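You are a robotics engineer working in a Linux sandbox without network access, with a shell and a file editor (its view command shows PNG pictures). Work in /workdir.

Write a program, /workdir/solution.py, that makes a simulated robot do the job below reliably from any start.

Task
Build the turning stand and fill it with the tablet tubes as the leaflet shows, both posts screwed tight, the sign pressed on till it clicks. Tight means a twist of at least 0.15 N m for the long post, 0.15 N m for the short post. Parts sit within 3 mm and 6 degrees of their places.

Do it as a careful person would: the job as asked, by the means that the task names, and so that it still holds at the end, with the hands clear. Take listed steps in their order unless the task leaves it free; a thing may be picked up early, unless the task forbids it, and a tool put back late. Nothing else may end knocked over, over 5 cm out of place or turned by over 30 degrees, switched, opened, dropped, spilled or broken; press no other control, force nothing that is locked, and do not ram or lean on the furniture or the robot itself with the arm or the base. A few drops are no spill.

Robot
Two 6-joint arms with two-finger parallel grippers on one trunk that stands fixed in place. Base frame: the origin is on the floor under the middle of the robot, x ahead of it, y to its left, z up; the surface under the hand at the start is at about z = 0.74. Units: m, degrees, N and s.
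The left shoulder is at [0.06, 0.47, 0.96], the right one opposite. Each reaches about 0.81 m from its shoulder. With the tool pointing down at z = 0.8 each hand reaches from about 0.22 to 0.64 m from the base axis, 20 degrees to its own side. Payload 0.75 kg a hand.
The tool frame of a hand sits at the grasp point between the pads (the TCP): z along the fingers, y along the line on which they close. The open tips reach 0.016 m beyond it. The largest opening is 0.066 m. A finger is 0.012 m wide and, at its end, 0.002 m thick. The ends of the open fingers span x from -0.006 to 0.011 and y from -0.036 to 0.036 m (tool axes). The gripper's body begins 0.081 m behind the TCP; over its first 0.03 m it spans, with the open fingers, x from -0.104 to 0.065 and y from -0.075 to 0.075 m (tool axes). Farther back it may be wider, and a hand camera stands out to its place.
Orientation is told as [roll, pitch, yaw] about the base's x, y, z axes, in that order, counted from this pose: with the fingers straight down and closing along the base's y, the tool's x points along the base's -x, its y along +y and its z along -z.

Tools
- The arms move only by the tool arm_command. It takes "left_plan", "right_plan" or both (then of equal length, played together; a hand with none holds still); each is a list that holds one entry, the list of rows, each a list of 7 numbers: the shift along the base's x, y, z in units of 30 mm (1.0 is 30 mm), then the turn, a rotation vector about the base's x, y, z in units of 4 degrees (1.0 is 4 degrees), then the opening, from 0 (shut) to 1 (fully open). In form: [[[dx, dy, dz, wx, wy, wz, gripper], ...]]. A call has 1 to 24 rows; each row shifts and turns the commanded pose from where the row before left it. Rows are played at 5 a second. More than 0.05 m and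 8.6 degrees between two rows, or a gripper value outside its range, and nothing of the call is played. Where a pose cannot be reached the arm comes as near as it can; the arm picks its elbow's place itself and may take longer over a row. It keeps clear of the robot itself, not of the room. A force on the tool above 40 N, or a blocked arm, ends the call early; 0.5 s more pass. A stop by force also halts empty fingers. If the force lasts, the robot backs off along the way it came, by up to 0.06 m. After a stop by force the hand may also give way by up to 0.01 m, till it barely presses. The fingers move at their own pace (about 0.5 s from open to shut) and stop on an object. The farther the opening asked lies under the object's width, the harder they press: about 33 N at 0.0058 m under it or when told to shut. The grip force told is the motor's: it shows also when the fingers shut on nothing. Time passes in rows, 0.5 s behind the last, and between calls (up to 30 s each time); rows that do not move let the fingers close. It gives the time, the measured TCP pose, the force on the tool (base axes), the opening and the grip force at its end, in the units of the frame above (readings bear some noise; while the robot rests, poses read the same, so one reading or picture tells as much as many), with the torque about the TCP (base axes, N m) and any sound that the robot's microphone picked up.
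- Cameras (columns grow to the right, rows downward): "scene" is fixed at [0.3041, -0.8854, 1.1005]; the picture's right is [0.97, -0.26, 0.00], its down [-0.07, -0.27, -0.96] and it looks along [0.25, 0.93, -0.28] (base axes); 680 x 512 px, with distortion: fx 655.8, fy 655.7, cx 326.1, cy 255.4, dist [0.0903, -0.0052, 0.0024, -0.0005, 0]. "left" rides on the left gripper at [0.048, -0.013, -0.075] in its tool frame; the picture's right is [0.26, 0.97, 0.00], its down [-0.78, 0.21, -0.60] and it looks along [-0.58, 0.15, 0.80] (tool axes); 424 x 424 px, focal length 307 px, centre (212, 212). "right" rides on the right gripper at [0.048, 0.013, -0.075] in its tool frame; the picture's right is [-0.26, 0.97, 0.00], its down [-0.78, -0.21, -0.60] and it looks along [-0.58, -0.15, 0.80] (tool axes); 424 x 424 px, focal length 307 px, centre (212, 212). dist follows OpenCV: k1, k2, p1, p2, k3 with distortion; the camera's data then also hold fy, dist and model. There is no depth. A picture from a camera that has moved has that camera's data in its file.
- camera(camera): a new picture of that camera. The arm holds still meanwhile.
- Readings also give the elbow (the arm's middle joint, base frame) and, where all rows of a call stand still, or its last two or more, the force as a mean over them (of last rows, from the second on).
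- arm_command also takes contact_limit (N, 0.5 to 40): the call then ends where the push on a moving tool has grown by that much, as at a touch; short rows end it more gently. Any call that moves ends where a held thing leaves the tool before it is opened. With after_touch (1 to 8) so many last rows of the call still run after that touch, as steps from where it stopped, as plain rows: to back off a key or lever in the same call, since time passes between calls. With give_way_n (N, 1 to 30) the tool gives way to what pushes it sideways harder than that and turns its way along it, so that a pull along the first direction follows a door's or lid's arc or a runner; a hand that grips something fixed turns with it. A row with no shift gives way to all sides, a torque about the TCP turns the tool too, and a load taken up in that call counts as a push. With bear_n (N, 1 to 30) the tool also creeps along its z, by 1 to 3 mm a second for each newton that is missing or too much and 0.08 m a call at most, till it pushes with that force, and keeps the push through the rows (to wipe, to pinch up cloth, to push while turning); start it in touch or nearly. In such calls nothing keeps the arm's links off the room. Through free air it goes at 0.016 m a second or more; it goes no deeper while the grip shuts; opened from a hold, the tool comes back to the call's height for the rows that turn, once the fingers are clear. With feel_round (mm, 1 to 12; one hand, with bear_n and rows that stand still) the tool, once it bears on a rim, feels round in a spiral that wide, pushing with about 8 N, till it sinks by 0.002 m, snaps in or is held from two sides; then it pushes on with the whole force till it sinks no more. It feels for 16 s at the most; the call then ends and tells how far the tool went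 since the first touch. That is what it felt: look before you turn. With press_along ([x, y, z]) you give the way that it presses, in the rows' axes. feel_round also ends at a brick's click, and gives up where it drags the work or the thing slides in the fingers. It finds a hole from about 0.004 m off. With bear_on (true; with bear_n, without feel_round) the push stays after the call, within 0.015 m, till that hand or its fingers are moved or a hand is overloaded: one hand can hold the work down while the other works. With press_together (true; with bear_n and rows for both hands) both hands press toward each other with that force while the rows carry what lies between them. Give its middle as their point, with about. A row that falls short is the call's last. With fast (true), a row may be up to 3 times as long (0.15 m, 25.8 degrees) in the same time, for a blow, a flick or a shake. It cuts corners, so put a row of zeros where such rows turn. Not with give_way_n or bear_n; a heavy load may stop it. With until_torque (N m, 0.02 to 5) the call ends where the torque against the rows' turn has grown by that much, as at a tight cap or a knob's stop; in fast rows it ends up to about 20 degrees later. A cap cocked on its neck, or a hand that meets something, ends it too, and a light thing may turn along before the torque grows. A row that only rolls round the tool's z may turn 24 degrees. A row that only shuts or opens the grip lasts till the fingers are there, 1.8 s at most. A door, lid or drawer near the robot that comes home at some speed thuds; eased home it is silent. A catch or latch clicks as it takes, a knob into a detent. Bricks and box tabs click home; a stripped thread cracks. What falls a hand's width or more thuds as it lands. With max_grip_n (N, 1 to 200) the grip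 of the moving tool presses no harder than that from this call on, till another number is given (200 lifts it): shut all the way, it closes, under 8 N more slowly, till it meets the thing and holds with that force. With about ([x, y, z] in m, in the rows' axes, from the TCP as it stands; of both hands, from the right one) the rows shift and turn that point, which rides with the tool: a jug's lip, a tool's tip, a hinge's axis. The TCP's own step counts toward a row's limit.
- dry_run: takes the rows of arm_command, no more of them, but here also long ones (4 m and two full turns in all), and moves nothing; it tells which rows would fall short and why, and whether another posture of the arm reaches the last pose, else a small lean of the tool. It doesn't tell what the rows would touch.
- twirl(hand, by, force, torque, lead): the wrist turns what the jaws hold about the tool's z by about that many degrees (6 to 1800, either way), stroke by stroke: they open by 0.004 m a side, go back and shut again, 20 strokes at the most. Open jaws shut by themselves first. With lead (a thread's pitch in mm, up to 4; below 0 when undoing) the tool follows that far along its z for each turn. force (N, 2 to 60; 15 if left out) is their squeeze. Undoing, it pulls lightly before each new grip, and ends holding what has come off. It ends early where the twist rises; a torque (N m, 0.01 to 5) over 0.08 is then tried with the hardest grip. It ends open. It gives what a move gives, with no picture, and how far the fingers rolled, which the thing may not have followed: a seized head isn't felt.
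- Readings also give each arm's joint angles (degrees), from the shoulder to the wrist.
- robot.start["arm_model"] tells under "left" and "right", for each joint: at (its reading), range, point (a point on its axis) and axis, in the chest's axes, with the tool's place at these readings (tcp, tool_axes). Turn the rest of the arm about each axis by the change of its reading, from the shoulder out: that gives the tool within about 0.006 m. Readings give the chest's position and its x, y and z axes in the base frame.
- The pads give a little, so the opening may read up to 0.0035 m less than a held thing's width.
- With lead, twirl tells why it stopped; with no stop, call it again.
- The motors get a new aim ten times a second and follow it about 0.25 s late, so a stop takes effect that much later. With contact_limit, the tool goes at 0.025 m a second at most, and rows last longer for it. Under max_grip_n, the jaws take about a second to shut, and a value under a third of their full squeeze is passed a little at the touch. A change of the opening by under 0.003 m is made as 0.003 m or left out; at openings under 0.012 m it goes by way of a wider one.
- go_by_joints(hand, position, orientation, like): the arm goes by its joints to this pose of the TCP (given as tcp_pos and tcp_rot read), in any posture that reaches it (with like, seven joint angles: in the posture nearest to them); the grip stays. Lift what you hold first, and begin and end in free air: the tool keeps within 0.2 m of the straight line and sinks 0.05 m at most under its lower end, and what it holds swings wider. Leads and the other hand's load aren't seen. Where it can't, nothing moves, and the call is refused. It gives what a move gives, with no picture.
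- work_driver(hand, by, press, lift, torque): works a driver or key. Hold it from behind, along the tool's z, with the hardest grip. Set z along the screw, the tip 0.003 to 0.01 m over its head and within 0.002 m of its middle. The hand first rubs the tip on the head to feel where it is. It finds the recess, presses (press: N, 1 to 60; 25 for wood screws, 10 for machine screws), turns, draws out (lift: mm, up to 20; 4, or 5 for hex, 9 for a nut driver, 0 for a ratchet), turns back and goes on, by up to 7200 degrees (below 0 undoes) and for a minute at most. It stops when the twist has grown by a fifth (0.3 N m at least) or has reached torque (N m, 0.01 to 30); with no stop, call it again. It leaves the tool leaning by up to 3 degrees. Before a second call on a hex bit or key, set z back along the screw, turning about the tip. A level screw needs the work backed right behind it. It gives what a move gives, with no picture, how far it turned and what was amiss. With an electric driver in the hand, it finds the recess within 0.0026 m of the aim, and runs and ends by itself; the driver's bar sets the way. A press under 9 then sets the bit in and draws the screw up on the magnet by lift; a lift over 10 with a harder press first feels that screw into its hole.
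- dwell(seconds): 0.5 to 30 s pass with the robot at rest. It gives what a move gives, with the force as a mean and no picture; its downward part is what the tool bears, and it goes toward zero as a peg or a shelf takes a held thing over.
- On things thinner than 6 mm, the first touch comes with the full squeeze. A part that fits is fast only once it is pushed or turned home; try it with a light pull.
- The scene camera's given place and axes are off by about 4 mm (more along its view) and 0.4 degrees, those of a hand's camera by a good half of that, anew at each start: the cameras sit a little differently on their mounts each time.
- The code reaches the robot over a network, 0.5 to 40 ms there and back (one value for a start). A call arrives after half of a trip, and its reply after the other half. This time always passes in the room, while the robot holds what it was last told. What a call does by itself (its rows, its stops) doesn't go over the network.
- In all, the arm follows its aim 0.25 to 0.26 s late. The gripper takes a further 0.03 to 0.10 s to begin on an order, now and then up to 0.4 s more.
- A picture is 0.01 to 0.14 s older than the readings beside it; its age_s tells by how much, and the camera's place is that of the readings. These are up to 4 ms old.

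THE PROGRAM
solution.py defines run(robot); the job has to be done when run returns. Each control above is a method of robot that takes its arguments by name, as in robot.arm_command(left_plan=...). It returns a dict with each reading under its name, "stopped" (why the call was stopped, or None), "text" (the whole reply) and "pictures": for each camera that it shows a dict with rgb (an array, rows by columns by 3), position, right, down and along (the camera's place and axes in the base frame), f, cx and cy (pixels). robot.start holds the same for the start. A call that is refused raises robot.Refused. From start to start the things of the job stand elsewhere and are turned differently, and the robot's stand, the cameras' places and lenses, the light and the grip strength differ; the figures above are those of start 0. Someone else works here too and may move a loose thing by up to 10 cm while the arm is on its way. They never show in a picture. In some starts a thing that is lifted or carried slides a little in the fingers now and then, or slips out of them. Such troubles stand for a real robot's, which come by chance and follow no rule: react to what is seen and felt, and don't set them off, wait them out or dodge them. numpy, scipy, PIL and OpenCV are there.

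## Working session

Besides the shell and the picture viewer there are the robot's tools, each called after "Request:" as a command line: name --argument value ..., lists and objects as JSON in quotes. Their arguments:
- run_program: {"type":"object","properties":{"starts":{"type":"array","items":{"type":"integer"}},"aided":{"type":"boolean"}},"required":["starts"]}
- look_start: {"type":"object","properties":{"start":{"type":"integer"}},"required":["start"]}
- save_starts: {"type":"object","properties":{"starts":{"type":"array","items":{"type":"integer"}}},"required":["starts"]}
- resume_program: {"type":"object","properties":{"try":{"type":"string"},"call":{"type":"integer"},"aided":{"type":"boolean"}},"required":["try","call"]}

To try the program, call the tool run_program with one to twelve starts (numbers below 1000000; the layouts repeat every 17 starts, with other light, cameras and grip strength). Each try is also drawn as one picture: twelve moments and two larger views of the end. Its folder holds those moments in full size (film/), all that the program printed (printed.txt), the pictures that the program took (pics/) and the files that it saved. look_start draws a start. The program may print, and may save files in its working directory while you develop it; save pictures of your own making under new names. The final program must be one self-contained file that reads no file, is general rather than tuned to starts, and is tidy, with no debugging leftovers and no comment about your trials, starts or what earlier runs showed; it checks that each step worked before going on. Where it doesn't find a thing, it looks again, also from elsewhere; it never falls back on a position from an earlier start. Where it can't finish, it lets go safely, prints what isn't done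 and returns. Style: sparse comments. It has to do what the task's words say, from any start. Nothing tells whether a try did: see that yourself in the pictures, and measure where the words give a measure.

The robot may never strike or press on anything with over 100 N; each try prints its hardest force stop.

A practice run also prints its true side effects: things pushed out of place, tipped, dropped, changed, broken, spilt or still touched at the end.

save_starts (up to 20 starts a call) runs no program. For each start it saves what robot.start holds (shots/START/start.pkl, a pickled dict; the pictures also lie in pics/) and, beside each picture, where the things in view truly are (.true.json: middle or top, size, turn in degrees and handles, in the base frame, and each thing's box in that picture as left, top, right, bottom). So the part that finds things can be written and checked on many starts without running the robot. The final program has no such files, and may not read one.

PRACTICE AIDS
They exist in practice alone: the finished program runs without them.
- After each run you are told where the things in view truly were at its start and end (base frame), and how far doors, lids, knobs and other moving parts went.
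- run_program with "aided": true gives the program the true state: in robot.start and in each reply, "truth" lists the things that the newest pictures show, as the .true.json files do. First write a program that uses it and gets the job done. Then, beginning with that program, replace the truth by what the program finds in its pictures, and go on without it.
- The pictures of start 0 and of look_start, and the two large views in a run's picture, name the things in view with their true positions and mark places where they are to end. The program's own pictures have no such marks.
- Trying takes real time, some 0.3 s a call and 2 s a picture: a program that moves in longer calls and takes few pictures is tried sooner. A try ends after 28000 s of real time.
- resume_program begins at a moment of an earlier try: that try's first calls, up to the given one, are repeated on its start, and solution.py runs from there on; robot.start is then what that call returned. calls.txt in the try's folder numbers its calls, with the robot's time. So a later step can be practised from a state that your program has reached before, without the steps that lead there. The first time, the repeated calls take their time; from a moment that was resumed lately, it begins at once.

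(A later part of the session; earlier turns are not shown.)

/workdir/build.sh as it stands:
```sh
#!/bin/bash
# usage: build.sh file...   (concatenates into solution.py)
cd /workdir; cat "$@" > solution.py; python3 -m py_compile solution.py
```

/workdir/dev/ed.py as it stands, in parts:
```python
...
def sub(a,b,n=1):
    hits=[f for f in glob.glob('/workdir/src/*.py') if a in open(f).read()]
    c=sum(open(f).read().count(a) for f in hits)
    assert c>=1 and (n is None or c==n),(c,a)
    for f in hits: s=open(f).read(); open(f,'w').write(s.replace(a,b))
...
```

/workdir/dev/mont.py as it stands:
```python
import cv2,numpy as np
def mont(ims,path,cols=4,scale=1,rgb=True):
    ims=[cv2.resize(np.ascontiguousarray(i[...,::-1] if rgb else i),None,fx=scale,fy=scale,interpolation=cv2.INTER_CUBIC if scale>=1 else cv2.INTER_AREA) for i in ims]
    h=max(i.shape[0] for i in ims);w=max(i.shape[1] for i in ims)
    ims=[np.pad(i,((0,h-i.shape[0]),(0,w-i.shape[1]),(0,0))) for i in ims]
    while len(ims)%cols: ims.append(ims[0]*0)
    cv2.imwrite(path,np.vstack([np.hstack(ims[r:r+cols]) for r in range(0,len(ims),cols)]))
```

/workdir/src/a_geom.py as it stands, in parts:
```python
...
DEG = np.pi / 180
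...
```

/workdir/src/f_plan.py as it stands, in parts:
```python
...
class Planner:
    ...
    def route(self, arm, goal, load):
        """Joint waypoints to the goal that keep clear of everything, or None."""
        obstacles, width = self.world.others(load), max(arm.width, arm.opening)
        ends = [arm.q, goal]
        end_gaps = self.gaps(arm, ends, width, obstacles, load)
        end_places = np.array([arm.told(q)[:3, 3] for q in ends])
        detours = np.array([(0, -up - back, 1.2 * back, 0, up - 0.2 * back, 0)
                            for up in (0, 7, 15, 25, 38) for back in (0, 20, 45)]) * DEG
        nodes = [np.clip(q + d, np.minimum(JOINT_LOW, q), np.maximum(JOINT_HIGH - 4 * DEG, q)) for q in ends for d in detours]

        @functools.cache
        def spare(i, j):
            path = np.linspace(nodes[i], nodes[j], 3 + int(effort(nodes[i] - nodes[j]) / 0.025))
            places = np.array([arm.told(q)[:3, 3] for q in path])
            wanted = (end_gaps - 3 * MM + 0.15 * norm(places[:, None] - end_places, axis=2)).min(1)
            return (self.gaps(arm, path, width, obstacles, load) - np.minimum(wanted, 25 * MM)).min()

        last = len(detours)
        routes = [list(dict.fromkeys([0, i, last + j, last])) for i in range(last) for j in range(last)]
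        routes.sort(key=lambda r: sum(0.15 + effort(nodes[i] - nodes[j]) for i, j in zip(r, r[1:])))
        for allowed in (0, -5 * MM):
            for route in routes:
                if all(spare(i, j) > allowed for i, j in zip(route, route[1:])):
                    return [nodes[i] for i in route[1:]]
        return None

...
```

```bash
cd /workdir; cat src/h_job.py; cat dev/trace.py; cat dev/ed.py; cat dev/sim.py; cat dev/lg.py
```

```text
# ---------------------------------------------------------------- the job

class Job(Hands):
    def __init__(self, robot):
        self.foot, bearing, sign = Thing("foot", "black"), Thing("bearing", "brass"), Thing("sign", "red")
        lower, upper = Thing("turntable", "orange"), Thing("turntable", "blue")
        long, short = Thing("long post", "white"), Thing("short post", "white")
        self.tubes = {deck: [Thing("tube", deck.colour) for _ in CUPS] for deck in (lower, upper)}
        super().__init__(robot, [self.foot, lower, upper, *self.tubes[lower], *self.tubes[upper], sign, long, short, bearing])
        self.site = None
        self.steps = [
            ("bring the foot within reach", self.place_foot),
            ("put the bearing on", lambda: self.mount(bearing, self.foot, 18, 59)),
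            ("put the orange turntable on", lambda: self.mount(lower, self.foot, 28, 49)),
            ("put the long post on", lambda: self.mount(long, self.foot, 66, 11, 5)),
            ("screw the long post tight", lambda: self.screw(long)),
            ("fill the orange turntable", lambda: self.fill(lower)),
            ("put the blue turntable on", lambda: self.mount(upper, long, 90, 49)),
            ("put the short post on", lambda: self.mount(short, long, 128, 11, 5)),
            ("screw the short post tight", lambda: self.screw(short)),
            ("fill the blue turntable", lambda: self.fill(upper)),
            ("put the sign on", lambda: self.mount(sign, short, 75, 14, 1)),
            ("press the sign till it clicks", lambda: self.press(sign)),
        ]

    def takes(self, thing, tilts, obstacles=None):
        if self.lose_the_missed():
            self.search()
        return self.planner.stances(thing, thing.frame, itertools.product(self.arms, tilts), headroom(thing), obstacles)

    def plans(self, thing, takes, seat):
        puts = self.planner.stances(thing, seat.frame, takes, seat.rise(thing))
        return [(takes[key].cost + puts[key].cost + 0.3 * (key[0] is not self.busy), thing, takes[key], seat) for key in puts]

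    def carry_best(self, plans):
        self.carry(*min(plans, key=lambda plan: plan[0])[1:])

    def shift(self, things):
        """Sets one of the things down where it is out of the way and easy to take."""
        for thing in things:
            takes, plans = self.takes(thing, ALL_TILTS), []
            for spot in self.planner.spots(thing, self.foot, self.site)[:40 * bool(takes)]:
                plans += self.plans(thing, takes, Seat(None, spot))
                if len(plans) > 8:
                    break
            if plans:
                return self.carry_best(plans)
        raise Setback(f"the {things[0].name} cannot be taken")

    def place_foot(self):
        foot, planner = self.foot, self.planner
        if self.lose_the_missed():
            self.search()

        def drag(site, obstacles):
            def sweep(tool):
                there = shifted(tool, site - foot.at)
                return rising(headroom(foot))(tool) + [between(tool, there, s) for s in (0.25, 0.5, 0.75)] + rising(headroom(foot))(there)
            found = (planner.stance(arm, foot, foot.frame, grasp(foot, tilt), sweep, obstacles)
                     for arm in self.arms for tilt in ALL_TILTS if fits_hand(arm, foot, grasp(foot, tilt)))
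            return min(filter(None, found), key=lambda stance: stance.cost, default=None)

        def blockers(site):
            return [t for t in self.world.others(foot) if planner.in_the_way(t, t.at, foot, site)]

        self.site = next((site for site in planner.sites(foot)[:60] if drag(site, self.world.others(foot, *blockers(site)))), None)
        if self.site is None:
            raise Setback("there is no room for the stand")
        while blockers(self.site):
            self.shift(blockers(self.site))
        if norm(self.site - foot.at) > 0.01:
            stance = drag(self.site, None)
            if not stance:
                raise Setback("the foot cannot be slid")
            self.take(foot, stance.arm, stance.hold)
            stance.arm.drag((self.site - foot.at) * [1, 1, 0])
            self.let_go(stance.arm, Seat(None, self.site))
        self.site = foot.at
        if min(norm((foot.at - arm.shoulder)[:2]) for arm in self.arms) > 0.525:
            raise Setback("the foot is still too far")

    def mount(self, thing, parent, height, depth, proud=0):
        seat = Seat(parent, height * MM * UP, depth * MM, proud * MM)
        for _ in range(3):
            if thing.parent is not parent:
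                plans = self.plans(thing, self.takes(thing, SLIGHT_TILTS), seat)
                self.carry_best(plans) if plans else self.shift([thing])
        if thing.parent is not parent:
            raise Setback(f"the {thing.name} cannot be brought to the stand")

    def loaded(self, deck):
        return [tube for tube in self.tubes[deck] if tube.parent is deck]

    def fill(self, deck):
        for _ in range(25):
            loose = [tube for tube in self.tubes[deck] if tube.parent is not deck]
            if not loose:
                return
            cups = [Seat(deck, cup + 3 * MM * UP, 18 * MM) for cup in CUPS
                    if all(norm(tube.offset[:3, 3] - cup) > 0.02 for tube in self.loaded(deck))]
            takes = {tube: self.takes(tube, SLIGHT_TILTS) for tube in loose}
            loose.sort(key=lambda tube: -len(takes[tube]))
            for tube in loose:
                plans = [plan for cup in cups for plan in self.plans(tube, takes[tube], cup)]
                if plans:
                    self.carry_best(plans)
                    break
            else:
                if not any(self.spin(deck, cups, arm) for arm in self.arms if any(a is arm for a, _ in takes[loose[0]])):
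                    self.shift(loose)
        raise Setback("the tubes cannot be brought to the cups")

    def spin(self, deck, cups, loader):
        """Turns the turntable by one of its tubes so that an empty cup comes round to the arm that loads it."""
        facing = heading(loader.shoulder - deck.at)
        needed = min((wrap(facing - heading(cup.frame[:3, 3] - deck.at)) for cup in cups), key=abs)
        obstacles, options = self.world.others(deck, *self.loaded(deck)), []

        def arc(tool, angle, rows):
            return [deck.frame @ pose(R=rz(a)) @ inv(deck.frame) @ tool for a in np.linspace(0, angle, rows)]

        for arm, tube, tilt, most in itertools.product(self.arms, self.loaded(deck), (18, 27, 36, 45), (90, 75, 60, 45, 30)):
            angle = np.clip(needed, -most * DEG, most * DEG)
            hold = pose(R=rz(heading(local(tube.frame, deck.at)))) @ grasp(tube, tilt * DEG)
            tools = arc(tube.frame @ hold, angle, 5)
            path = [arm.solve(shifted(tool, lift * UP)) for tool in tools for lift in (0, headroom(tube))]
            if abs(angle) > 20 * DEG and all(q is not None for q in path):
                gap = self.planner.gaps(arm, path, gape(tube), obstacles).min()
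                if gap > 3 * MM:
                    cost = strain(path) + 3 * np.exp(-gap / (5 * MM)) + 0.5 * (arm is not loader) - 2 * abs(angle)
                    options.append((cost, arm, tube, hold, angle))
        if not options:
            return False
        _, arm, tube, hold, angle = min(options, key=lambda option: option[0])
        self.reach_round(tube, arm, hold)
        arm.grip(girth(tube) + 1 * MM)
        before = heading(apply(arm.frame, inv(hold)[:3, 3]) - deck.at)
        path = [arm.solve(tool) for tool in arc(tube.frame @ hold, angle, 3 + int(abs(angle) / (4 * DEG)))]
        arm.follow([q for q in path if q is not None], learn=False)
        deck.offset = deck.offset @ pose(R=rz(heading(apply(arm.frame, inv(hold)[:3, 3]) - deck.at) - before))
        arm.grip(gape(tube))
        self.world.jolt(tube)
        self.withdraw(arm, headroom(tube))
        return True

    def nearest_arm(self):
        return min(self.arms, key=lambda arm: norm(arm.shoulder - self.foot.at))

    def screw(self, post):
        arm = self.nearest_arm()

        def hold(roll):
            ahead = pose(R=rz(heading(-local(post.frame, arm.shoulder)))) @ grasp(post, 0)
            q = arm.solve(post.frame @ ahead)
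            self.check(arm, q is not None)
            return ahead @ pose(R=rz(roll - q[5]))

        self.reach_round(post, arm, hold(0))
        frictions = []
        for _ in range(12):
            if not arm.aim_known:
                arm.renew_aim()
            self.check(arm, arm.roll(-STROKE, 18 * DEG))
            frictions.append(-arm.twist)
            start = hold(-STROKE)
            self.align(arm, lambda: post.frame @ start, 0.5 * MM, [post])
            arm.grip(0)
            before = arm.q[5]
            free_run = (post.to_turn - 40 * DEG)
            if free_run > 0:
                arm.roll(min(arm.aim[5] + free_run, STROKE), 13.5 * DEG, until_torque=0.18)
            tight = arm.tighten(np.median(frictions))
            turned = min(arm.q[5] - before, post.to_turn)
            post.to_turn -= turned
            post.offset = shifted(post.offset, -PITCH * turned * UP)
            arm.grip(gape(post))
            self.world.jolt(post)
            if tight:
                break
        self.look(arm)
        self.withdraw(arm, headroom(post))
        if not tight:
            raise Setback(f"the {post.name} does not get tight")

    def press(self, sign):
        if any("snap" in arm.heard for arm in self.arms):
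            return
        takes = self.takes(sign, SLIGHT_TILTS)
        if not takes:
            raise Setback("the sign is out of reach")
        _, arm, hold = min(takes.values(), key=lambda stance: stance.cost + 5 * abs(stance.hold[2, 0]))
        self.reach_round(sign, arm, hold)
        arm.grip(0)
        arm.press_down(lambda: "snap" in arm.heard)
        arm.grip(gape(sign))
        self.world.jolt(sign.parent)
        self.withdraw(arm, headroom(sign))
        if "snap" not in arm.heard:
            raise Setback("the sign did not click")

    def lose_the_missed(self):
        for thing in self.world.others():
            if thing.missed >= 2 and thing.parent is None and not any(t.parent is thing for t in self.world.things):
                self.world.lose(thing)
        return not all(t.known for t in self.world.things)

    def recover(self):
        arm = self.busy or self.arms[0]
        if not arm.aim_known:
            arm.renew_aim()
        if self.load_of(arm) is self.foot:
            self.let_go(arm, Seat(None, self.foot.at))
        arm.line(self.farthest(arm, arm.frame, 0.08 * UP), 10 * MM)
        self.look(arm)
        if self.lose_the_missed():
            self.search()
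        for arm in filter(self.load_of, self.arms):
            self.set_down(arm, self.planner.spots(self.load_of(arm), self.foot, self.site))

    def work(self):
        """Returns the steps that are not done."""
        self.survey()
        for i, (_, step) in enumerate(self.steps):
            for attempt in range(4):
                try:
                    if attempt:
                        self.recover()
                    step()
                    break
                except Setback as setback:
                    print("Setback:", setback)
                    if "nowhere" in str(setback):
                        return
            else:
                return self.steps[i:]
        self.go(self.busy, PARK)
        return []


def run(robot):
    Job(robot).work()


import pickle,sys,time,traceback
np.set_printoptions(precision=1,suppress=True,linewidth=200,floatmode='fixed',sign=' ')
_S=dict(t=0,n=0,truth=None,pic=None,depth=0,fits=[])
def say(*a): print('%4.0f #%d'%(_S['t'],_S['n']),' '*_S['depth'],*a,file=open('log.txt','a'))
class _Spy:
    def __init__(s,r): s.r=r; s.start=r.start; s.Refused=r.Refused; _dump('start',{},r.start)
    def __getattr__(s,k):
        def f(**kw):
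            r=getattr(s.r,k)(**kw); _S['n']+=1; _S['t']=r.get('t',_S['t'])
            if k=='camera': _S['truth']=r.get('truth')
            if r.get('stopped') or r.get('heard'): say('   >>',str(r.get('stopped'))[:110],'heard',r.get('heard'))
            _dump(k,kw,r); return r
        return f
def _dump(k,kw,r):
    with open('calls.pkl','ab') as f: pickle.dump((k,kw,{a:b for a,b in r.items() if a!='pictures'}),f)
def _nm(a):
    if isinstance(a,Thing): return a.name+(str(_S['job'].world.things.index(a)) if a.kind=='tube' else '')
    if isinstance(a,Arm): return a.side
    if isinstance(a,Stance): return '%s tilt %.0f cost %.1f'%(a.arm.side,np.arctan2(-a.hold[2,0],-a.hold[2,2])/DEG,a.cost)
    if isinstance(a,Seat): return '->%s %s'%(a.parent and a.parent.name,a.frame[:3,3]/MM)
    return ''
def _wrap(c,k):
    g=getattr(c,k)
    def f(s,*a,**kw):
        _S['job']=s; say(k,*map(_nm,a)); _S['depth']+=1
        try: return g(s,*a,**kw)
        except Setback as e:
            if not getattr(e,'said',0): e.said=1; say('SETBACK',e)
            raise
        finally: _S['depth']-=1
    setattr(c,k,f)
for _k in 'survey carry take put let_go shift place_foot mount fill spin screw press recover search'.split():
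    if hasattr(Job,_k): _wrap(Job,_k)
_fit=View.fit
def _f(s,t,*a):
    r=_fit(s,t,*a)
    if r: _S['fits'].append((t,r.match,r.count))
    return r
View.fit=_f
def _true(t):
    c=[x for x in _S['truth'] or [] if t.kind in x['name'] and (t.colour in x['name'] or t.kind not in('tube','turntable'))]
    m=apply(t.frame,t.height/2*UP)
    if not c: return None
    x=min(c,key=lambda x:norm(m-x['centre'])); return (m-x['centre'])/MM,x['tilt']
_look=Hands.look
def _l(s,arm,*needed):
    _S['fits']=[]; before={t:t.frame for t in s.world.others()}
    try: return _look(s,arm,*needed)
    finally:
        F={t:(m,c) for t,m,c in _S['fits']}; load=s.load_of(arm); out=[]
        for t in dict.fromkeys([*needed,*([load] if load else []),*[t for t in F if F[t][0]<=.27+1.3/F[t][1]**.5 and F[t][1]>=30]]):
            if not t.known: continue
            e=_true(t); out.append('%s %s d%.1f %s'%(_nm(t),'%.2f/%d'%F[t] if t in F else '-',norm(t.at-before[t][:3,3])/MM,'err%s tilt %s/%.1f'%(*e,np.arccos(min(t.frame[2,2],1))/DEG) if e else ''))
        say('look',arm.side[0],len(F),'|'.join(out))
        with open('looks.pkl','ab') as f: pickle.dump((_S['n'],arm.side,arm.q,arm.width,arm.errors.copy(),[(t.kind,t.colour,t.frame) for t in s.world.others()]),f)
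Hands.look=_l
_line=Arm.line
def _ln(s,T,*a,**k):
    r=_line(s,T,*a,**k)
    if k.get('learn')==False: say('line err',(s.frame-T)[:3,3]/MM,'F',s.force,'w %.1f'%(s.width/MM))
    return r
Arm.line=_ln
_roll=Arm.roll
def _rl(s,*a,**k):
    r=_roll(s,*a,**k); say('roll %.0f tw %.2f'%(s.q[5]/DEG,s.twist),s.force,'w %.1f'%(s.width/MM)); return r
Arm.roll=_rl
_al=Hands.align
def _align(s,arm,target,tol,needed,point=np.zeros(3)):
    E=[]; f=arm.follow
    def g(*a,**k):
        if not E: E.append((apply(arm.frame,point)-apply(target(),point))/MM)
        r=f(*a,**k); E.append((apply(arm.frame,point)-apply(target(),point))/MM); return r
    arm.follow=g
    try: return _al(s,arm,target,tol,needed,point)
    finally:
        del arm.follow; say('align',len(E),*E)
Hands.align=_align
_run=run
def run(robot):
    t0=time.process_time(); spy=_Spy(robot)
    try: _run(spy)
    except Exception: say(traceback.format_exc()); raise
    finally: say('END cpu %.0f'%(time.process_time()-t0))
import glob
def sub(a,b,n=1):
    hits=[f for f in glob.glob('/workdir/src/*.py') if a in open(f).read()]
    c=sum(open(f).read().count(a) for f in hits)
    assert c>=1 and (n is None or c==n),(c,a)
    for f in hits: s=open(f).read(); open(f,'w').write(s.replace(a,b))
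def block(a,b,new):
    """replace from marker a up to (not including) marker b; b=None: to the end of file"""
    hits=[f for f in glob.glob('/workdir/src/*.py') if a in open(f).read()]
    assert len(hits)==1,(hits,a)
    s=open(hits[0]).read(); assert s.count(a)==1,a; i=s.index(a); j=len(s) if b is None else s.index(b,i+1)
    open(hits[0],'w').write(s[:i]+new+s[j:])
# kinematic dry run of the planner on recorded layouts
import off
from off import *
START=pickle.load(open('/workdir/runs/017_start17/log.pkl','rb'))[0]['r']
EV=[]
def follow(s,path,**k): s.q=path[-1]; return True
Arm.follow=follow; Arm.renew_aim=lambda s:None; Arm.tighten=lambda s,f:True
def roll(s,to,*a,**k): s.q=np.r_[s.q[:5],to]; return True
Arm.roll=roll
def pd(s,d): s.heard+='snap'
Arm.press_down=pd
def grip(s,o): s.opening=o; s.width=o or girth(J.cur)
Arm.grip=grip
Hands.look=lambda s,*a:None
_rr=Hands.reach_round
def rr(s,t,a,h):
    s.cur=t; a.width=gape(t); who=sys._getframe(1).f_code.co_name
    EV.append('%s%s%d'%({'spin':'~','screw':'@','press':'!'}.get(who,t.kind[:2] if t.kind!='tube' else t.colour[0]),a.side[0].upper(),round(np.arcsin(-h[2,0])/DEG))); _rr(s,t,a,h)
Hands.reach_round=rr
_put=Hands.put
def put(s,a,seat):
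    if seat.parent is None: EV[-1]='['+EV[-1]+']'
    _put(s,a,seat)
Hands.put=put
def survey(s):
    E,O,cov,gaps=pickle.load(open(f'/tmp/w{st}.pkl','rb'))
    th=[Thing(k,c) for k,c,n in KINDS for _ in range(n)]
    for a,e in zip(s.arms,E): a.errors=e; a.q=PARK
    for t,o in zip(s.world.things,O): s.world.put(t,None,o,spread(1))
    C=Clutter.__new__(Clutter); C.gaps=gaps; C.front=min(t.at[0]-t.radius for t in s.world.things); s.planner=Planner(s.world,C); s.f0=s.foot.at.copy()
    if seed:
        rng=np.random.default_rng(seed)
        for t in s.world.things:
            for _ in range(30):
                p=t.at+toward(rng.uniform(0,7))*rng.uniform(0,.1)
                if p[0]-t.radius>C.front and C.distance(p[None]+.012*UP)[0]>t.radius+.03 and min(norm((p-a.shoulder)[:2]) for a in s.arms)<.75 and all(norm(p-o.at)>t.radius+o.radius+.015 for o in s.world.others(t)): t.offset=pose(p); break
Hands.survey=survey
if __name__=='__main__':
  for arg in sys.argv[1:]:
    st,seed=(list(map(int,arg.split('.')))+[0])[:2]
    EV.clear(); t0=time.time(); J=Job(Fake(START)); J.work()
    print(arg,'%.0fs'%(time.time()-t0),'slide %.2f'%norm(J.foot.at-J.f0),np.array([norm((J.foot.at-a.shoulder)[:2]) for a in J.arms]),' '.join(EV))
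import pickle,sys,glob,numpy as np
def rd(p):
    out=[]
    with open(p,'rb') as f:
        while True:
            try: out.append(pickle.load(f))
            except EOFError: return out
def calls(run): return rd(f'/workdir/runs/{run}/calls.pkl')
if __name__=='__main__':
    run,name,a,b=sys.argv[1:5]
    for i,(k,kw,r) in enumerate(calls(run)):
        if int(a)<=i<=int(b) and k=='camera':
            print(i,' | '.join('%s %s %s y%s t%s'%(t['name'][:9],t['centre'],t['foot_top_z'],t['yaw'],t['tilt']) for t in r['truth'] if any(n in t['name'] for n in name.split('|'))))
```

```bash
cd /workdir; cat dev/off.py dev/u10.py dev/u8.py; ls /tmp/w*.pkl | wc -l; ls runs | tail -20; ls runs/019_start28; cat runs/019_start28/log.txt | head -150
```

```text
import pickle,sys,glob,time,os
sys.path.insert(0,'/workdir/dev')
from mont import mont
for _f in sorted(glob.glob('/workdir/src/*.py')): exec(compile(open(_f).read(),_f,'exec'))
np.set_printoptions(precision=2,suppress=True,linewidth=200,floatmode='fixed',sign=' ')
def show(x): return 'base %s rot %s off %s comp %s mnt %s %s'%(x[:3]*1e3,x[3:6]/DEG,x[6:12]/DEG,x[12:16]/DEG,x[16:19]*1e3,x[19:22]/DEG)
class Fake:
    def __init__(s,r): s.start=r
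COL={'foot':'black','bearing':'brass','long post':'white','short post':'white','sign':'red'}
def true_things(T):
    out=[]
    for t in T:
        k=[k for k in SHAPES if k in t['name']]
        if k: out.append((k[0],COL.get(k[0],t['name'].split()[0]),np.array([*t['centre'][:2],t['foot_top_z'][0]]),t['yaw']))
    return out
def load(st):
    L=pickle.load(open(glob.glob(f'/workdir/runs/01[78]_start{st}/log.pkl')[0],'rb'))
    arms={s:Arm(Fake(L[0]['r']),s) for s in('left','right')}; views=[]; T={}
    for e in L:
        a=arms[e['side']]; a.note(e['r']); views.append(View(a,e['pic']['rgb']))
        for t in e['truth']: T[(t['name'],tuple(t.get('centre',())))]=t
    return list(arms.values()),views,true_things(T.values())
def draw(v,things,scale=2):
    im=cv2.resize(v.rgb,None,fx=scale,fy=scale,interpolation=cv2.INTER_CUBIC)
    K=[t for t in things if t.known]
    for t in K:
        for u in v.outline(t,t.frame,[o for o in K if o is not t],3)[1]:
            cv2.circle(im,tuple(np.rint((u+.5)*scale-.5).astype(int)),0 if scale<3 else 1,(0,255,0),-1)
    return im
KINDS=[('foot','black',1),('turntable','orange',1),('turntable','blue',1),('tube','orange',5),('tube','blue',5),('sign','red',1),('long post','white',1),('short post','white',1),('bearing','brass',1)]
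def top_view(w,C,k=3):
    H=(C.gaps[:-1]<0).sum(2)*8
    im=cv2.resize(cv2.applyColorMap(np.clip(H*1.3,0,255).astype(np.uint8),cv2.COLORMAP_JET)*(H>0)[...,None].astype(np.uint8),None,fx=k,fy=k,interpolation=0)
    im=np.ascontiguousarray(np.pad(im,((6*k,2),(0,2),(0,0)),constant_values=60))
    for t in w.others():
        u=((t.at-C.CORNER)/C.STEP+[6.5,.5,0])*k; cv2.circle(im,(int(u[1]),int(u[0])),int(t.radius/C.STEP*k),dict(black=(128,)*3,orange=(0,128,255),blue=(255,128,0),red=(0,0,255),white=(255,)*3,brass=(0,255,255))[t.colour],1)
    return im[::-1,::-1]
import sim
from sim import *
sim.st,sim.seed=25,0
_r=Planner.route
def r(s,arm,goal,load):
    x=_r(s,arm,goal,load)
    if x is None: print(arm.q/DEG,goal/DEG,arm.frame[:3,3],arm.true(goal)[:3,3],sim.J.foot.at,s.gaps(arm,[arm.q,goal],arm.opening,s.world.others(load),load)/MM,load)
    return x
Planner.route=r
sim.J=Job(Fake(START)); sim.J.work(); print(*EV)
from off import *
ims=[]
for st in map(int,sys.argv[1:]):
    arms,views,T=load(st); th=[Thing(k,c) for k,c,n in KINDS for _ in range(n)]; w=Tracker(arms,th); P=w.calibrate(views); t0=time.time()
    find(w,th,views)
    for v in views:
        w.drift(v.arm,v.q); v.place()
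        for t in w.others(): w.observe(v,t)
    for v in views: v.place()
    t1=time.time(); C=Clutter(views,w.others())
    print(st,len(w.others()),'%.1f %.1f'%(t1-t0,time.time()-t1),end='; ')
    ims.append(top_view(w,C))
    pickle.dump(([a.errors for a in arms],[t.offset for t in th],w.cov,C.gaps.astype(np.float32)),open(f'/tmp/w{st}.pkl','wb'))
mont(ims,'/workdir/v/a.png',3,rgb=False)
17
017_start18
017_start19
017_start20
017_start21
017_start22
017_start23
017_start24
017_start25
017_start26
017_start27
017_start28
018_start29
018_start30
018_start31
018_start32
018_start33
019_start17
019_start18
019_start20
019_start28
calls.pkl
calls.txt
film
film.png
log.txt
looks.pkl
pics
printed.txt
solution.py
   0 #0  survey
  89 #44  place_foot
  89 #44  mount brass bearing black foot  
  89 #44   carry brass bearing left tilt 0 cost 1.0 ->black foot [ 359.7   85.0  758.0]
  89 #44    take brass bearing left 
 104 #46     look l 2 brass bearing 0.89/100 d0.0 err[-7.1  1.8  0.0] tilt 0/0.0
 108 #48     look l 1 brass bearing 0.87/146 d0.1 err[-7.2  1.7  0.0] tilt 0/0.0
 110 #50     look l 1 brass bearing 0.85/158 d0.0 err[-7.2  1.7  0.0] tilt 0/0.0
 115 #53    look l 2 brass bearing 0.88/112 d0.2 err[-6.8  1.0  0.8] tilt 1/0.6
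 115 #53    put left ->black foot [ 359.7   85.0  758.0]
 119 #55     look l 5 brass bearing 0.83/112 d1.0 err[-6.2  1.7  1.7] tilt 0/0.3
 123 #57     look l 4 black foot 0.94/31 d0.0 err[-6.4  2.0  0.2] tilt 0/0.0|brass bearing 0.89/112 d0.7 err[-7.0  2.5  1.2] tilt 0/0.2
 124 #59     look l 4 black foot 0.93/31 d0.0 err[-6.4  2.0  0.2] tilt 0/0.0|brass bearing 0.88/112 d0.4 err[-6.8  2.1  1.7] tilt 0/0.2
 126 #60     line err [ 0.1  0.8  1.2] F [ 0.7 -0.5  2.8] w 34.7
 128 #61     line err [-0.3 -0.3  0.4] F [-0.7 -0.3  2.7] w 34.7
 132 #62     line err [ 0.1  0.2  3.2] F [-0.2  1.9  6.2] w 34.7
 132 #63     look l 3 brass bearing 0.96/61 d0.5 err[-6.6  2.3  1.3] tilt 0/0.0
 132 #63     let_go left ->black foot [ 360.1   84.6  758.0]
 138 #68      look l 6 
 138 #68  mount orange turntable black foot  
 138 #68   carry orange turntable left tilt 0 cost 0.2 ->black foot [ 359.7   84.8  768.0]
 138 #68    take orange turntable left 
 142 #70     look l 3 orange turntable 0.77/518 d0.1 err[-6.6  2.4 -0.5] tilt 0/0.0
 145 #72     look l 3 orange turntable 0.63/579 d0.1 err[-6.6  2.4 -0.5] tilt 0/0.0
 147 #74     look l 2 orange turntable 0.53/633 d0.0 err[-6.6  2.3 -0.5] tilt 0/0.0
 152 #77    look l 3 orange turntable 0.56/460 d1.9 err[-7.3  1.3  1.3] tilt 0/0.9
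 152 #77    put left ->black foot [ 359.7   85.0  768.0]
 155 #79     look l 2 orange turntable 0.56/463 d0.4 err[-6.7  1.6  2.1] tilt 0/0.4
 158 #81     look l 2 black foot - d0.0 err[-6.3  2.0  0.2] tilt 0/0.0|orange turntable 0.56/463 d0.5 err[-6.9  1.5  2.3] tilt 1/0.4
 164 #88     look l 2 black foot - d0.0 err[-6.3  2.1  0.2] tilt 0/0.0|orange turntable 0.55/470 d0.2 err[-7.1  1.5  1.5] tilt 1/0.0
 169 #94     look l 2 black foot - d0.0 err[-6.3  2.1  0.2] tilt 0/0.0|orange turntable 0.56/471 d0.3 err[-6.4  1.9  2.3] tilt 1/0.1
 171 #95     line err [-0.2 -0.2  0.4] F [-3.4  2.4  0.6] w 24.6
 173 #96     line err [ 1.1 -1.7  8.0] F [-0.8  0.6  8.7] w 24.6
 173 #97     look l 2 orange turntable 0.55/470 d1.7 err[-6.4  1.7  2.1] tilt 3/2.5
 175 #98     line err [ 0.0  0.7 -1.7] F [-0.1 -1.0 -6.0] w 24.6
 175 #99     look l 2 orange turntable 0.56/465 d0.3 err[-6.7  2.3  2.7] tilt 3/3.0
 177 #101     look l 2 black foot - d0.0 err[-6.3  2.1  0.2] tilt 0/0.0|orange turntable 0.57/467 d0.3 err[-7.2  1.7  2.2] tilt 1/0.5
 179 #102     line err [-0.4 -1.4  1.0] F [ 1.8 -2.6  0.8] w 24.6
 181 #103     line err [-0.1 -0.2  1.8] F [-0.8 -0.5  2.4] w 24.6
 184 #104     line err [-0.4 -0.6  3.7] F [-2.7  2.2  6.8] w 24.6
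 184 #105     look l 3 orange turntable 0.59/441 d0.4 err[-6.6  1.7  1.4] tilt 1/0.1
 184 #105     let_go left ->black foot [ 359.1   85.5  768.0]
 191 #110      look l 6 
 191 #110  mount white long post black foot  
 191 #110   carry white long post left tilt 0 cost 0.1 ->black foot [ 359.7   85.0  806.0]
 191 #110    take white long post left 
 195 #112     look l 3 white long post 0.62/78 d0.1 err[-6.8  1.9 -0.0] tilt 0/0.0
 198 #114     look l 3 white long post 0.63/120 d0.0 err[-6.8  2.0 -0.0] tilt 0/0.0
 202 #116     look l 1 white long post 0.70/294 d0.0 err[-6.7  2.0 -0.0] tilt 0/0.0
 204 #119     look l 2 white long post 0.70/306 d0.0 err[-6.7  2.0 -0.0] tilt 0/0.0
 209 #122    look l 2 white long post 0.68/118 d1.0 err[-6.5  1.9 -1.6] tilt 0/0.5
 209 #122    put left ->black foot [ 359.6   84.9  806.0]
 213 #124     look l 5 white long post 0.64/118 d0.5 err[-6.3  2.5 -1.3] tilt 0/0.2
 216 #126     look l 2 black foot - d0.0 err[-6.5  1.9  0.2] tilt 0/0.0|white long post 0.69/115 d0.6 err[-6.4  2.2 -1.2] tilt 0/0.1
 219 #130     look l 2 black foot - d0.0 err[-6.5  1.9  0.2] tilt 0/0.0|white long post 0.68/116 d0.1 err[-5.7  1.7 -2.2] tilt 0/0.0
 221 #131     line err [ 0.5 -0.2  0.3] F [ 1.5 -0.1  4.4] w 23.3
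 221 #132     look l 2 white long post 0.70/116 d0.5 err[-6.0  1.8 -1.3] tilt 0/0.1
 221 #132     let_go left ->black foot [ 359.6   85.0  806.0]
 229 #137      look l 7 
 229 #137  screw white long post
 231 #139   look l 8 white long post 0.78/66 d0.0 err[-5.5  1.5 -4.9] tilt 0/0.4
 234 #141   look l 7 white long post 0.72/111 d0.2 err[-5.3  1.4 -4.7] tilt 0/0.5
 238 #143   look l 5 white long post 0.46/285 d0.4 err[-5.3  1.3 -4.4] tilt 0/0.4
 240 #144   roll -157 tw -0.08 [ 0.3 -1.8  1.1] w 45.4
 240 #145   look l 2 white long post 0.48/247 d0.6 err[-7.4  3.2 -4.0] tilt 0/1.6
 242 #148   look l 2 white long post 0.68/288 d1.2 err[-6.9  2.5 -2.9] tilt 0/0.5
 247 #154   look l 2 white long post 0.68/305 d0.2 err[-6.8  2.4 -2.7] tilt 0/0.3
 249 #157   look l 2 white long post 0.68/305 d0.1 err[-6.8  2.3 -2.6] tilt 0/0.2
 258 #159   roll -53 tw 0.14 [ 1.2 -3.0  2.9] w 23.7
 262 #160   roll 53 tw 0.14 [-1.0 -1.2  1.4] w 23.7
 266 #161   roll 148 tw 0.14 [ 0.6 -0.4  2.5] w 23.7
 271 #163   roll -157 tw -0.14 [-3.5  3.2 -0.2] w 44.7
 271 #164   look l 2 white long post 0.69/295 d0.7 err[-6.4  1.8 -2.0] tilt 0/0.1
 276 #170   look l 2 white long post 0.68/304 d0.1 err[-6.4  1.8 -2.0] tilt 0/0.0
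 282 #172   roll -53 tw 0.14 [-1.0  1.9 -0.3] w 23.9
 286 #173   roll 53 tw 0.13 [-4.1  5.9  0.1] w 23.9
 289 #174   roll 148 tw 0.09 [ 2.0 -1.6 -0.4] w 23.9
 295 #176   roll -158 tw -0.11 [ 1.0  0.0 -2.5] w 44.9
 295 #177   look l 2 white long post 0.69/303 d0.9 err[-6.2  1.8 -1.9] tilt 0/0.1
 300 #183   look l 2 white long post 0.69/302 d0.0 err[-6.2  1.8 -1.9] tilt 0/0.1
 308 #185   roll -53 tw 0.12 [-2.1  3.0  0.6] w 23.7
 312 #186   roll 53 tw 0.10 [-0.3 -0.8 -0.4] w 23.7
 316 #187   roll 148 tw 0.14 [ 2.0 -3.5  0.0] w 23.7
 321 #189   roll -157 tw -0.12 [ 3.3 -4.8 -0.3] w 44.7
 321 #190   look l 2 white long post 0.68/286 d1.1 err[-6.3  1.8 -2.0] tilt 0/0.1
 322 #192   look l 2 white long post 0.68/283 d0.1 err[-6.3  1.9 -2.0] tilt 0/0.0
 328 #194   roll -53 tw 0.08 [ 0.0  0.0  2.4] w 23.5
 332 #195   roll 53 tw 0.14 [-0.3 -0.9  3.8] w 23.5
 336 #196   roll 148 tw 0.19 [-2.9  4.7  0.2] w 23.5
 341 #198   roll -158 tw -0.11 [-0.9  0.8  1.4] w 45.6
 341 #199   look l 2 white long post 0.66/278 d0.9 err[-6.2  1.7 -1.9] tilt 0/0.1
 344 #203   look l 2 white long post 0.68/281 d0.2 err[-6.1  1.9 -1.9] tilt 0/0.1
 350 #205   roll -52 tw 0.11 [-1.4  1.1 -1.3] w 23.3
 355 #206   roll 53 tw 0.42 [-0.6  2.2 -0.6] w 23.3
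 355 #207   roll 55 tw 0.41 [-1.0 -0.5  0.2] w 23.3
 356 #208   roll 57 tw 0.41 [-1.3  0.5  0.1] w 23.3
 357 #210   look l 4 
 363 #213   look l 9 
 363 #213  fill orange turntable
 363 #213   carry orange tube4 left tilt 26 cost 0.7 ->orange turntable [ 329.8   50.5  771.3]
 363 #213    take orange tube4 left 
 368 #215     look l 6 orange tube4 0.84/73 d0.0 err[-6.4  2.0  0.5] tilt 0/0.0
 372 #217     look l 6 orange tube4 0.76/114 d0.0 err[-6.4  2.0  0.5] tilt 0/0.0
 374 #219     look l 4 orange tube4 0.71/153 d0.1 err[-6.4  2.0  0.5] tilt 0/0.0
 379 #222    look l 5 orange tube4 0.77/102 d1.0 err[-5.5  1.1 -0.4] tilt 1/1.4
 379 #222    put left ->orange turntable [ 329.7   50.6  771.3]
 383 #224     look l 6 orange tube4 0.69/102 d1.2 err[-5.8  2.3 -1.3] tilt 1/0.8
 386 #226     look l 4 orange turntable 0.76/339 d0.2 err[-6.5  1.1  0.4] tilt 0/0.4|orange tube4 0.64/101 d1.1 err[-6.8  2.3 -0.4] tilt 1/0.8
 392 #233     look l 4 orange turntable 0.75/354 d0.1 err[-6.5  1.2  0.4] tilt 0/0.4|orange tube4 0.62/101 d0.4 err[-6.5  2.3 -0.4] tilt 1/0.7
 394 #234     line err [-0.5 -0.1  1.9] F [ 0.3 -0.7  2.7] w 27.5
 396 #235     line err [ 0.3  0.1  1.5] F [-0.8  4.6  3.6] w 27.5
 396 #236     look l 5 orange tube4 0.74/68 d1.1 err[-7.1  1.7 -0.2] tilt 1/1.4
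 396 #236     let_go left ->orange turntable [ 330.2   49.7  771.7]
 403 #241      look l 7 
 403 #241   carry orange tube3 right tilt 18 cost 0.4 ->orange turntable [ 383.1   46.0  772.0]
 403 #241    take orange tube3 right 
 415 #245     look r 4 orange tube3 0.87/84 d0.0 err[-6.5  1.4  0.5] tilt 0/0.0
 418 #247     look r 4 orange tube3 0.82/120 d0.0 err[-6.6  1.4  0.5] tilt 0/0.0
 420 #249     look r 4 orange tube3 0.79/147 d0.0 err[-6.6  1.4  0.5] tilt 0/0.0
 421 #251     look r 4 orange tube3 0.75/164 d0.0 err[-6.7  1.4  0.5] tilt 0/0.0
 426 #254    look r 4 orange tube3 0.71/105 d0.3 err[-6.1  1.6  0.2] tilt 1/0.8
 426 #254    put right ->orange turntable [ 383.0   46.0  772.1]
 429 #256     look r 6 orange tube3 0.75/105 d0.9 err[-6.4  2.6 -0.4] tilt 1/0.6
 433 #258     look r 6 orange turntable 0.72/107 d0.3 err[-6.7  1.1  0.8] tilt 0/0.5|orange tube3 0.78/106 d0.7 err[-6.3  1.8 -1.3] tilt 1/0.5
 438 #265     look r 6 orange turntable 0.70/108 d0.1 err[-6.7  1.0  0.8] tilt 0/0.5|orange tube3 0.78/106 d0.3 err[-6.9  1.8 -1.4] tilt 1/0.4
 440 #267     look r 6 orange turntable 0.69/109 d0.1 err[-6.7  1.0  0.8] tilt 0/0.5|orange tube3 0.79/106 d0.2 err[-6.5  1.5 -0.8] tilt 1/0.6
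 442 #268     line err [-0.4  0.8 -0.4] F [-0.4 -0.4  2.3] w 27.5
 444 #269     line err [-0.3  0.6  1.1] F [-0.5 -1.4  3.5] w 27.5
 444 #270     look r 5 orange tube3 0.75/70 d1.0 err[-6.1  1.3  0.2] tilt 1/0.5
 444 #270     let_go right ->orange turntable [ 382.5   45.0  772.1]
 451 #275      look r 7 
 451 #275   carry orange tube5 right tilt 18 cost 0.3 ->orange turntable [ 317.6  100.9  772.2]
 451 #275    take orange tube5 right 
 455 #277     look r 4 orange tube5 0.85/75 d0.0 err[-6.1  0.9  0.5] tilt 0/0.0
 458 #279     look r 3 orange tube5 0.80/122 d0.0 err[-6.2  0.8  0.5] tilt 0/0.0
 461 #281     look r 2 orange tube5 0.78/152 d0.0 err[-6.2  0.8  0.5] tilt 0/0.0
 465 #284    look r 3 orange tube5 0.77/107 d0.6 err[-5.0  2.0 -0.4] tilt 0/1.2
 465 #284    put right ->orange turntable [ 317.6  100.8  772.2]
 471 #287     look r 7 orange tube5 0.74/106 d1.2 err[-6.4  1.2 -1.0] tilt 2/0.8
 475 #289     look r 4 orange turntable 0.66/183 d0.1 err[-7.0  0.7  0.8] tilt 1/0.9|orange tube5 0.74/106 d0.8 err[-5.6  1.0 -0.6] tilt 2/1.8
 481 #296     look r 4 orange turntable 0.66/193 d0.0 err[-6.9  0.7  0.8] tilt 1/1.0|orange tube5 0.74/106 d0.2 err[-5.6  1.3 -0.6] tilt 1/1.1
 487 #303     look r 6 orange turntable 0.56/173 d0.5 err[-6.3  1.1  0.9] tilt 1/1.1|orange tube5 0.73/106 d0.1 err[-6.1  1.6 -0.6] tilt 1/1.2
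 492 #310     look r 6 orange turntable 0.49/174 d0.3 err[-6.1  0.9  0.6] tilt 1/1.7|orange tube5 0.73/106 d1.1 err[-6.4  1.8 -0.9] tilt 1/1.3
 500 #317     line err [-0.4 -0.2  0.0] F [ 0.3  2.0  3.4] w 27.5
 502 #318     line err [-0.6 -1.4  0.4] F [ -5.2 -12.6   2.3] w 27.5
 502 #319     look r 6 orange tube5 0.76/69 d0.4 err[-6.9  0.9 -1.1] tilt 2/1.8
 502 #319     let_go right ->orange turntable [ 317.3   99.8  773.2]
 509 #324      look r 7 
 509 #324   carry orange tube7 left tilt 26 cost 0.5 ->orange turntable [ 402.5   97.3  771.8]
 509 #324    take orange tube7 left 
```

View /workdir/start0/pics/000_scene.png

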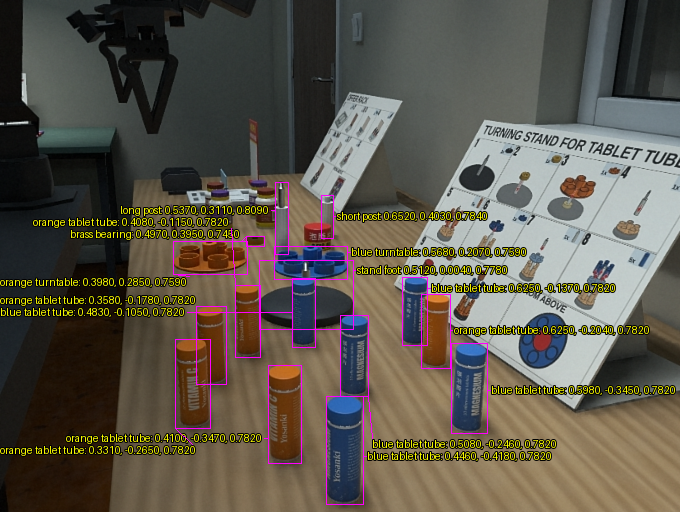

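```bash
cd /workdir/dev; cat > /tmp/e.py <<'EOF'
import sys; sys.path.insert(0,'/workdir/dev')
from ed import *
sub('''        detours = np.array([(0, -up - back, 1.2 * back, 0, up - 0.2 * back, 0)
                            for up in (0, 7, 15, 25, 38) for back in (0, 20, 45)]) * DEG''',
'''        detours = np.array([(side, -up - back, 1.2 * back, 0, up - 0.2 * back, 0)
                            for side in (0, 10, -10) for up in (0, 7, 15, 25, 38) for back in (0, 20, 45)]) * DEG''')
sub('''                if all(spare(i, j) > allowed for i, j in zip(route, route[1:])):''',
'''                if all(spare(*leg) > allowed for leg in [route[:2], route[-2:], *zip(route, route[1:])]):''')
sub('''                    if "nowhere" in str(setback):
                        return
''','')
EOF
python3 /tmp/e.py; (python3 sim.py 17 18 19 20 21 22 23 24 > /tmp/s1.txt 2>&1 & python3 sim.py 25 26 27 28 29 30 31 32 33 > /tmp/s2.txt 2>&1; wait); cat /tmp/s1.txt /tmp/s2.txt
```

```text
17 15s slide 0.16 [ 0.50  0.64] foR26 beL0 tuL0 loL10 @L0 oR26 oR-26 oR35 ~R36 oR-26 oR35 tuL10 shL18 @L0 bR18 bR26 ~L18 bR18 bR35 ~L18 bR35 siL18 !L10
18 18s slide 0.08 [ 0.60  0.50] foR0 beL18 tuL10 loL18 @R0 oR-18 oR-26 oR-18 oR26 oR-18 tuL18 shL26 @R0 bR0 bR0 bR0 bR0 bR10 siL26 !R10
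19 17s slide 0.24 [ 0.51  0.59] [tuR26] [bR0] foR10 beL0 tuR18 loL18 @L0 oL26 oR-26 oR18 oR18 ~R27 oR26 tuL35 shL35 @L0 bR10 bR-26 bR26 ~R36 bR18 ~R27 bR10 siL10 !L10
20 18s slide 0.23 [ 0.48  0.63] [oR18] [bR10] foR35 beL-10 tuL0 loL0 @L0 oL26 oL26 oR26 oR-26 ~R36 oR18 tuL10 shL0 @L0 bL26 bR18 bR26 bR26 ~L18 bR26 siL10 !L0
21 15s slide 0.19 [ 0.51  0.65] [tuL0] [oR10] foR35 beL0 tuL0 loL26 @L0 oR26 oR26 oR26 ~R36 oR35 [oR65] ~R36 oR26 tuL35 shL10 @L0 bL18 bR26 bR26 ~L18 bR26 ~L18 bR26 siL10 !L10
22 18s slide 0.09 [ 0.59  0.51] [oL10] foR10 beL-18 tuL10 loL18 @R0 oR26 oR-26 oR-18 oR-18 oL35 tuL18 shL26 @R0 bR18 bR10 bR0 bR10 bR-10 siL26 !R10
23 15s slide 0.07 [ 0.50  0.61] [tuL10] foL10 beL0 tuL18 loL10 @L0 oR-18 oR-18 oR26 ~R36 oR26 ~R36 oR26 tuL18 shL10 @L0 bR18 bR18 bR35 bR35 ~R27 bR18 siR35 !L10
24 14s slide 0.05 [ 0.51  0.63] foL10 beL-10 tuL0 loL10 @L0 oR-18 oR-18 oR18 oL35 ~L27 oR-18 tuL26 shL10 @L0 bL10 bR18 bR18 ~L18 bR18 bR35 siL10 !L10
25 18s slide 0.03 [ 0.61  0.51] foR0 beL18 tuL10 loL18 @R0 oR-18 oR26 oR-18 oR18 [oL45] oL26 tuL26 shL26 @R0 bR0 bR10 bR0 bR0 bR10 siL35 !R10
26 19s slide 0.05 [ 0.46  0.65] foL0 beL0 tuL0 loL0 @L0 oL-18 oL26 oR26 oL35 ~R36 oR35 tuL18 shL0 @L0 bL26 bR26 bR35 bR35 ~L18 bR35 siL10 !L0
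27 15s slide 0.04 [ 0.50  0.61] foL10 beL-10 tuL0 loL10 @L0 oR26 oR-26 oR26 ~R36 oR26 oR26 tuL18 shL35 @L0 bR18 bR18 bR35 bL26 ~R27 bR35 siL10 !L0
28 12s slide 0.00 [ 0.49  0.63] beL0 tuL0 loL0 @L0 oL26 oR26 oR26 oL26 ~R36 oR26 tuL10 shL10 @L0 bR18 bR-26 bR35 bL26 ~L18 bR26 siL10 !L0
29 17s slide 0.24 [ 0.48  0.63] [tuL0] [bR10] foR18 beL26 tuL0 loL10 @L0 oL26 oR-18 oR18 oR26 ~L27 oR18 tuL18 shL10 @L0 bL10 bR18 bR26 ~L18 bR18 ~R36 bR18 siL10 !L0
30 16s slide 0.10 [ 0.51  0.62] [bR10] foL10 beL0 tuL0 loL0 @L0 oL-18 oR-26 oR26 ~R36 oR18 ~R36 oR26 tuL10 shL35 @L0 bR18 bR26 bR35 ~R45 bR18 ~R36 bR26 siL18 !L10
31 16s slide 0.08 [ 0.51  0.62] [oR10] foL10 beL0 tuL0 loL10 @L0 oL26 oL35 oR26 oL26 oR35 tuL10 shL10 @L0 bR18 bR18 bR35 ~L18 bR18 ~L18 bR26 siL10 !L10
32 19s slide 0.04 [ 0.51  0.62] [bL0] foL10 beL-10 tuL0 loL10 @L0 oL26 oL26 oL26 oR-26 ~R27 oR26 tuL10 shL10 @L0 bR18 bL10 bR26 bL18 bL10 siL10 !L10
33 17s slide 0.12 [ 0.68  0.49] foR18 beL35 tuL35 loL35 @R0 oR-18 oR26 oR-18 oR-18 oR18 tuL35 [shL0] shR18 @R0 bR26 bL35 bR0 bR0 bR-10 [siL10] siR18 !R0
```

```bash
cd /workdir; ./build.sh src/*.py dev/trace.py
```

```text
(no output)
```

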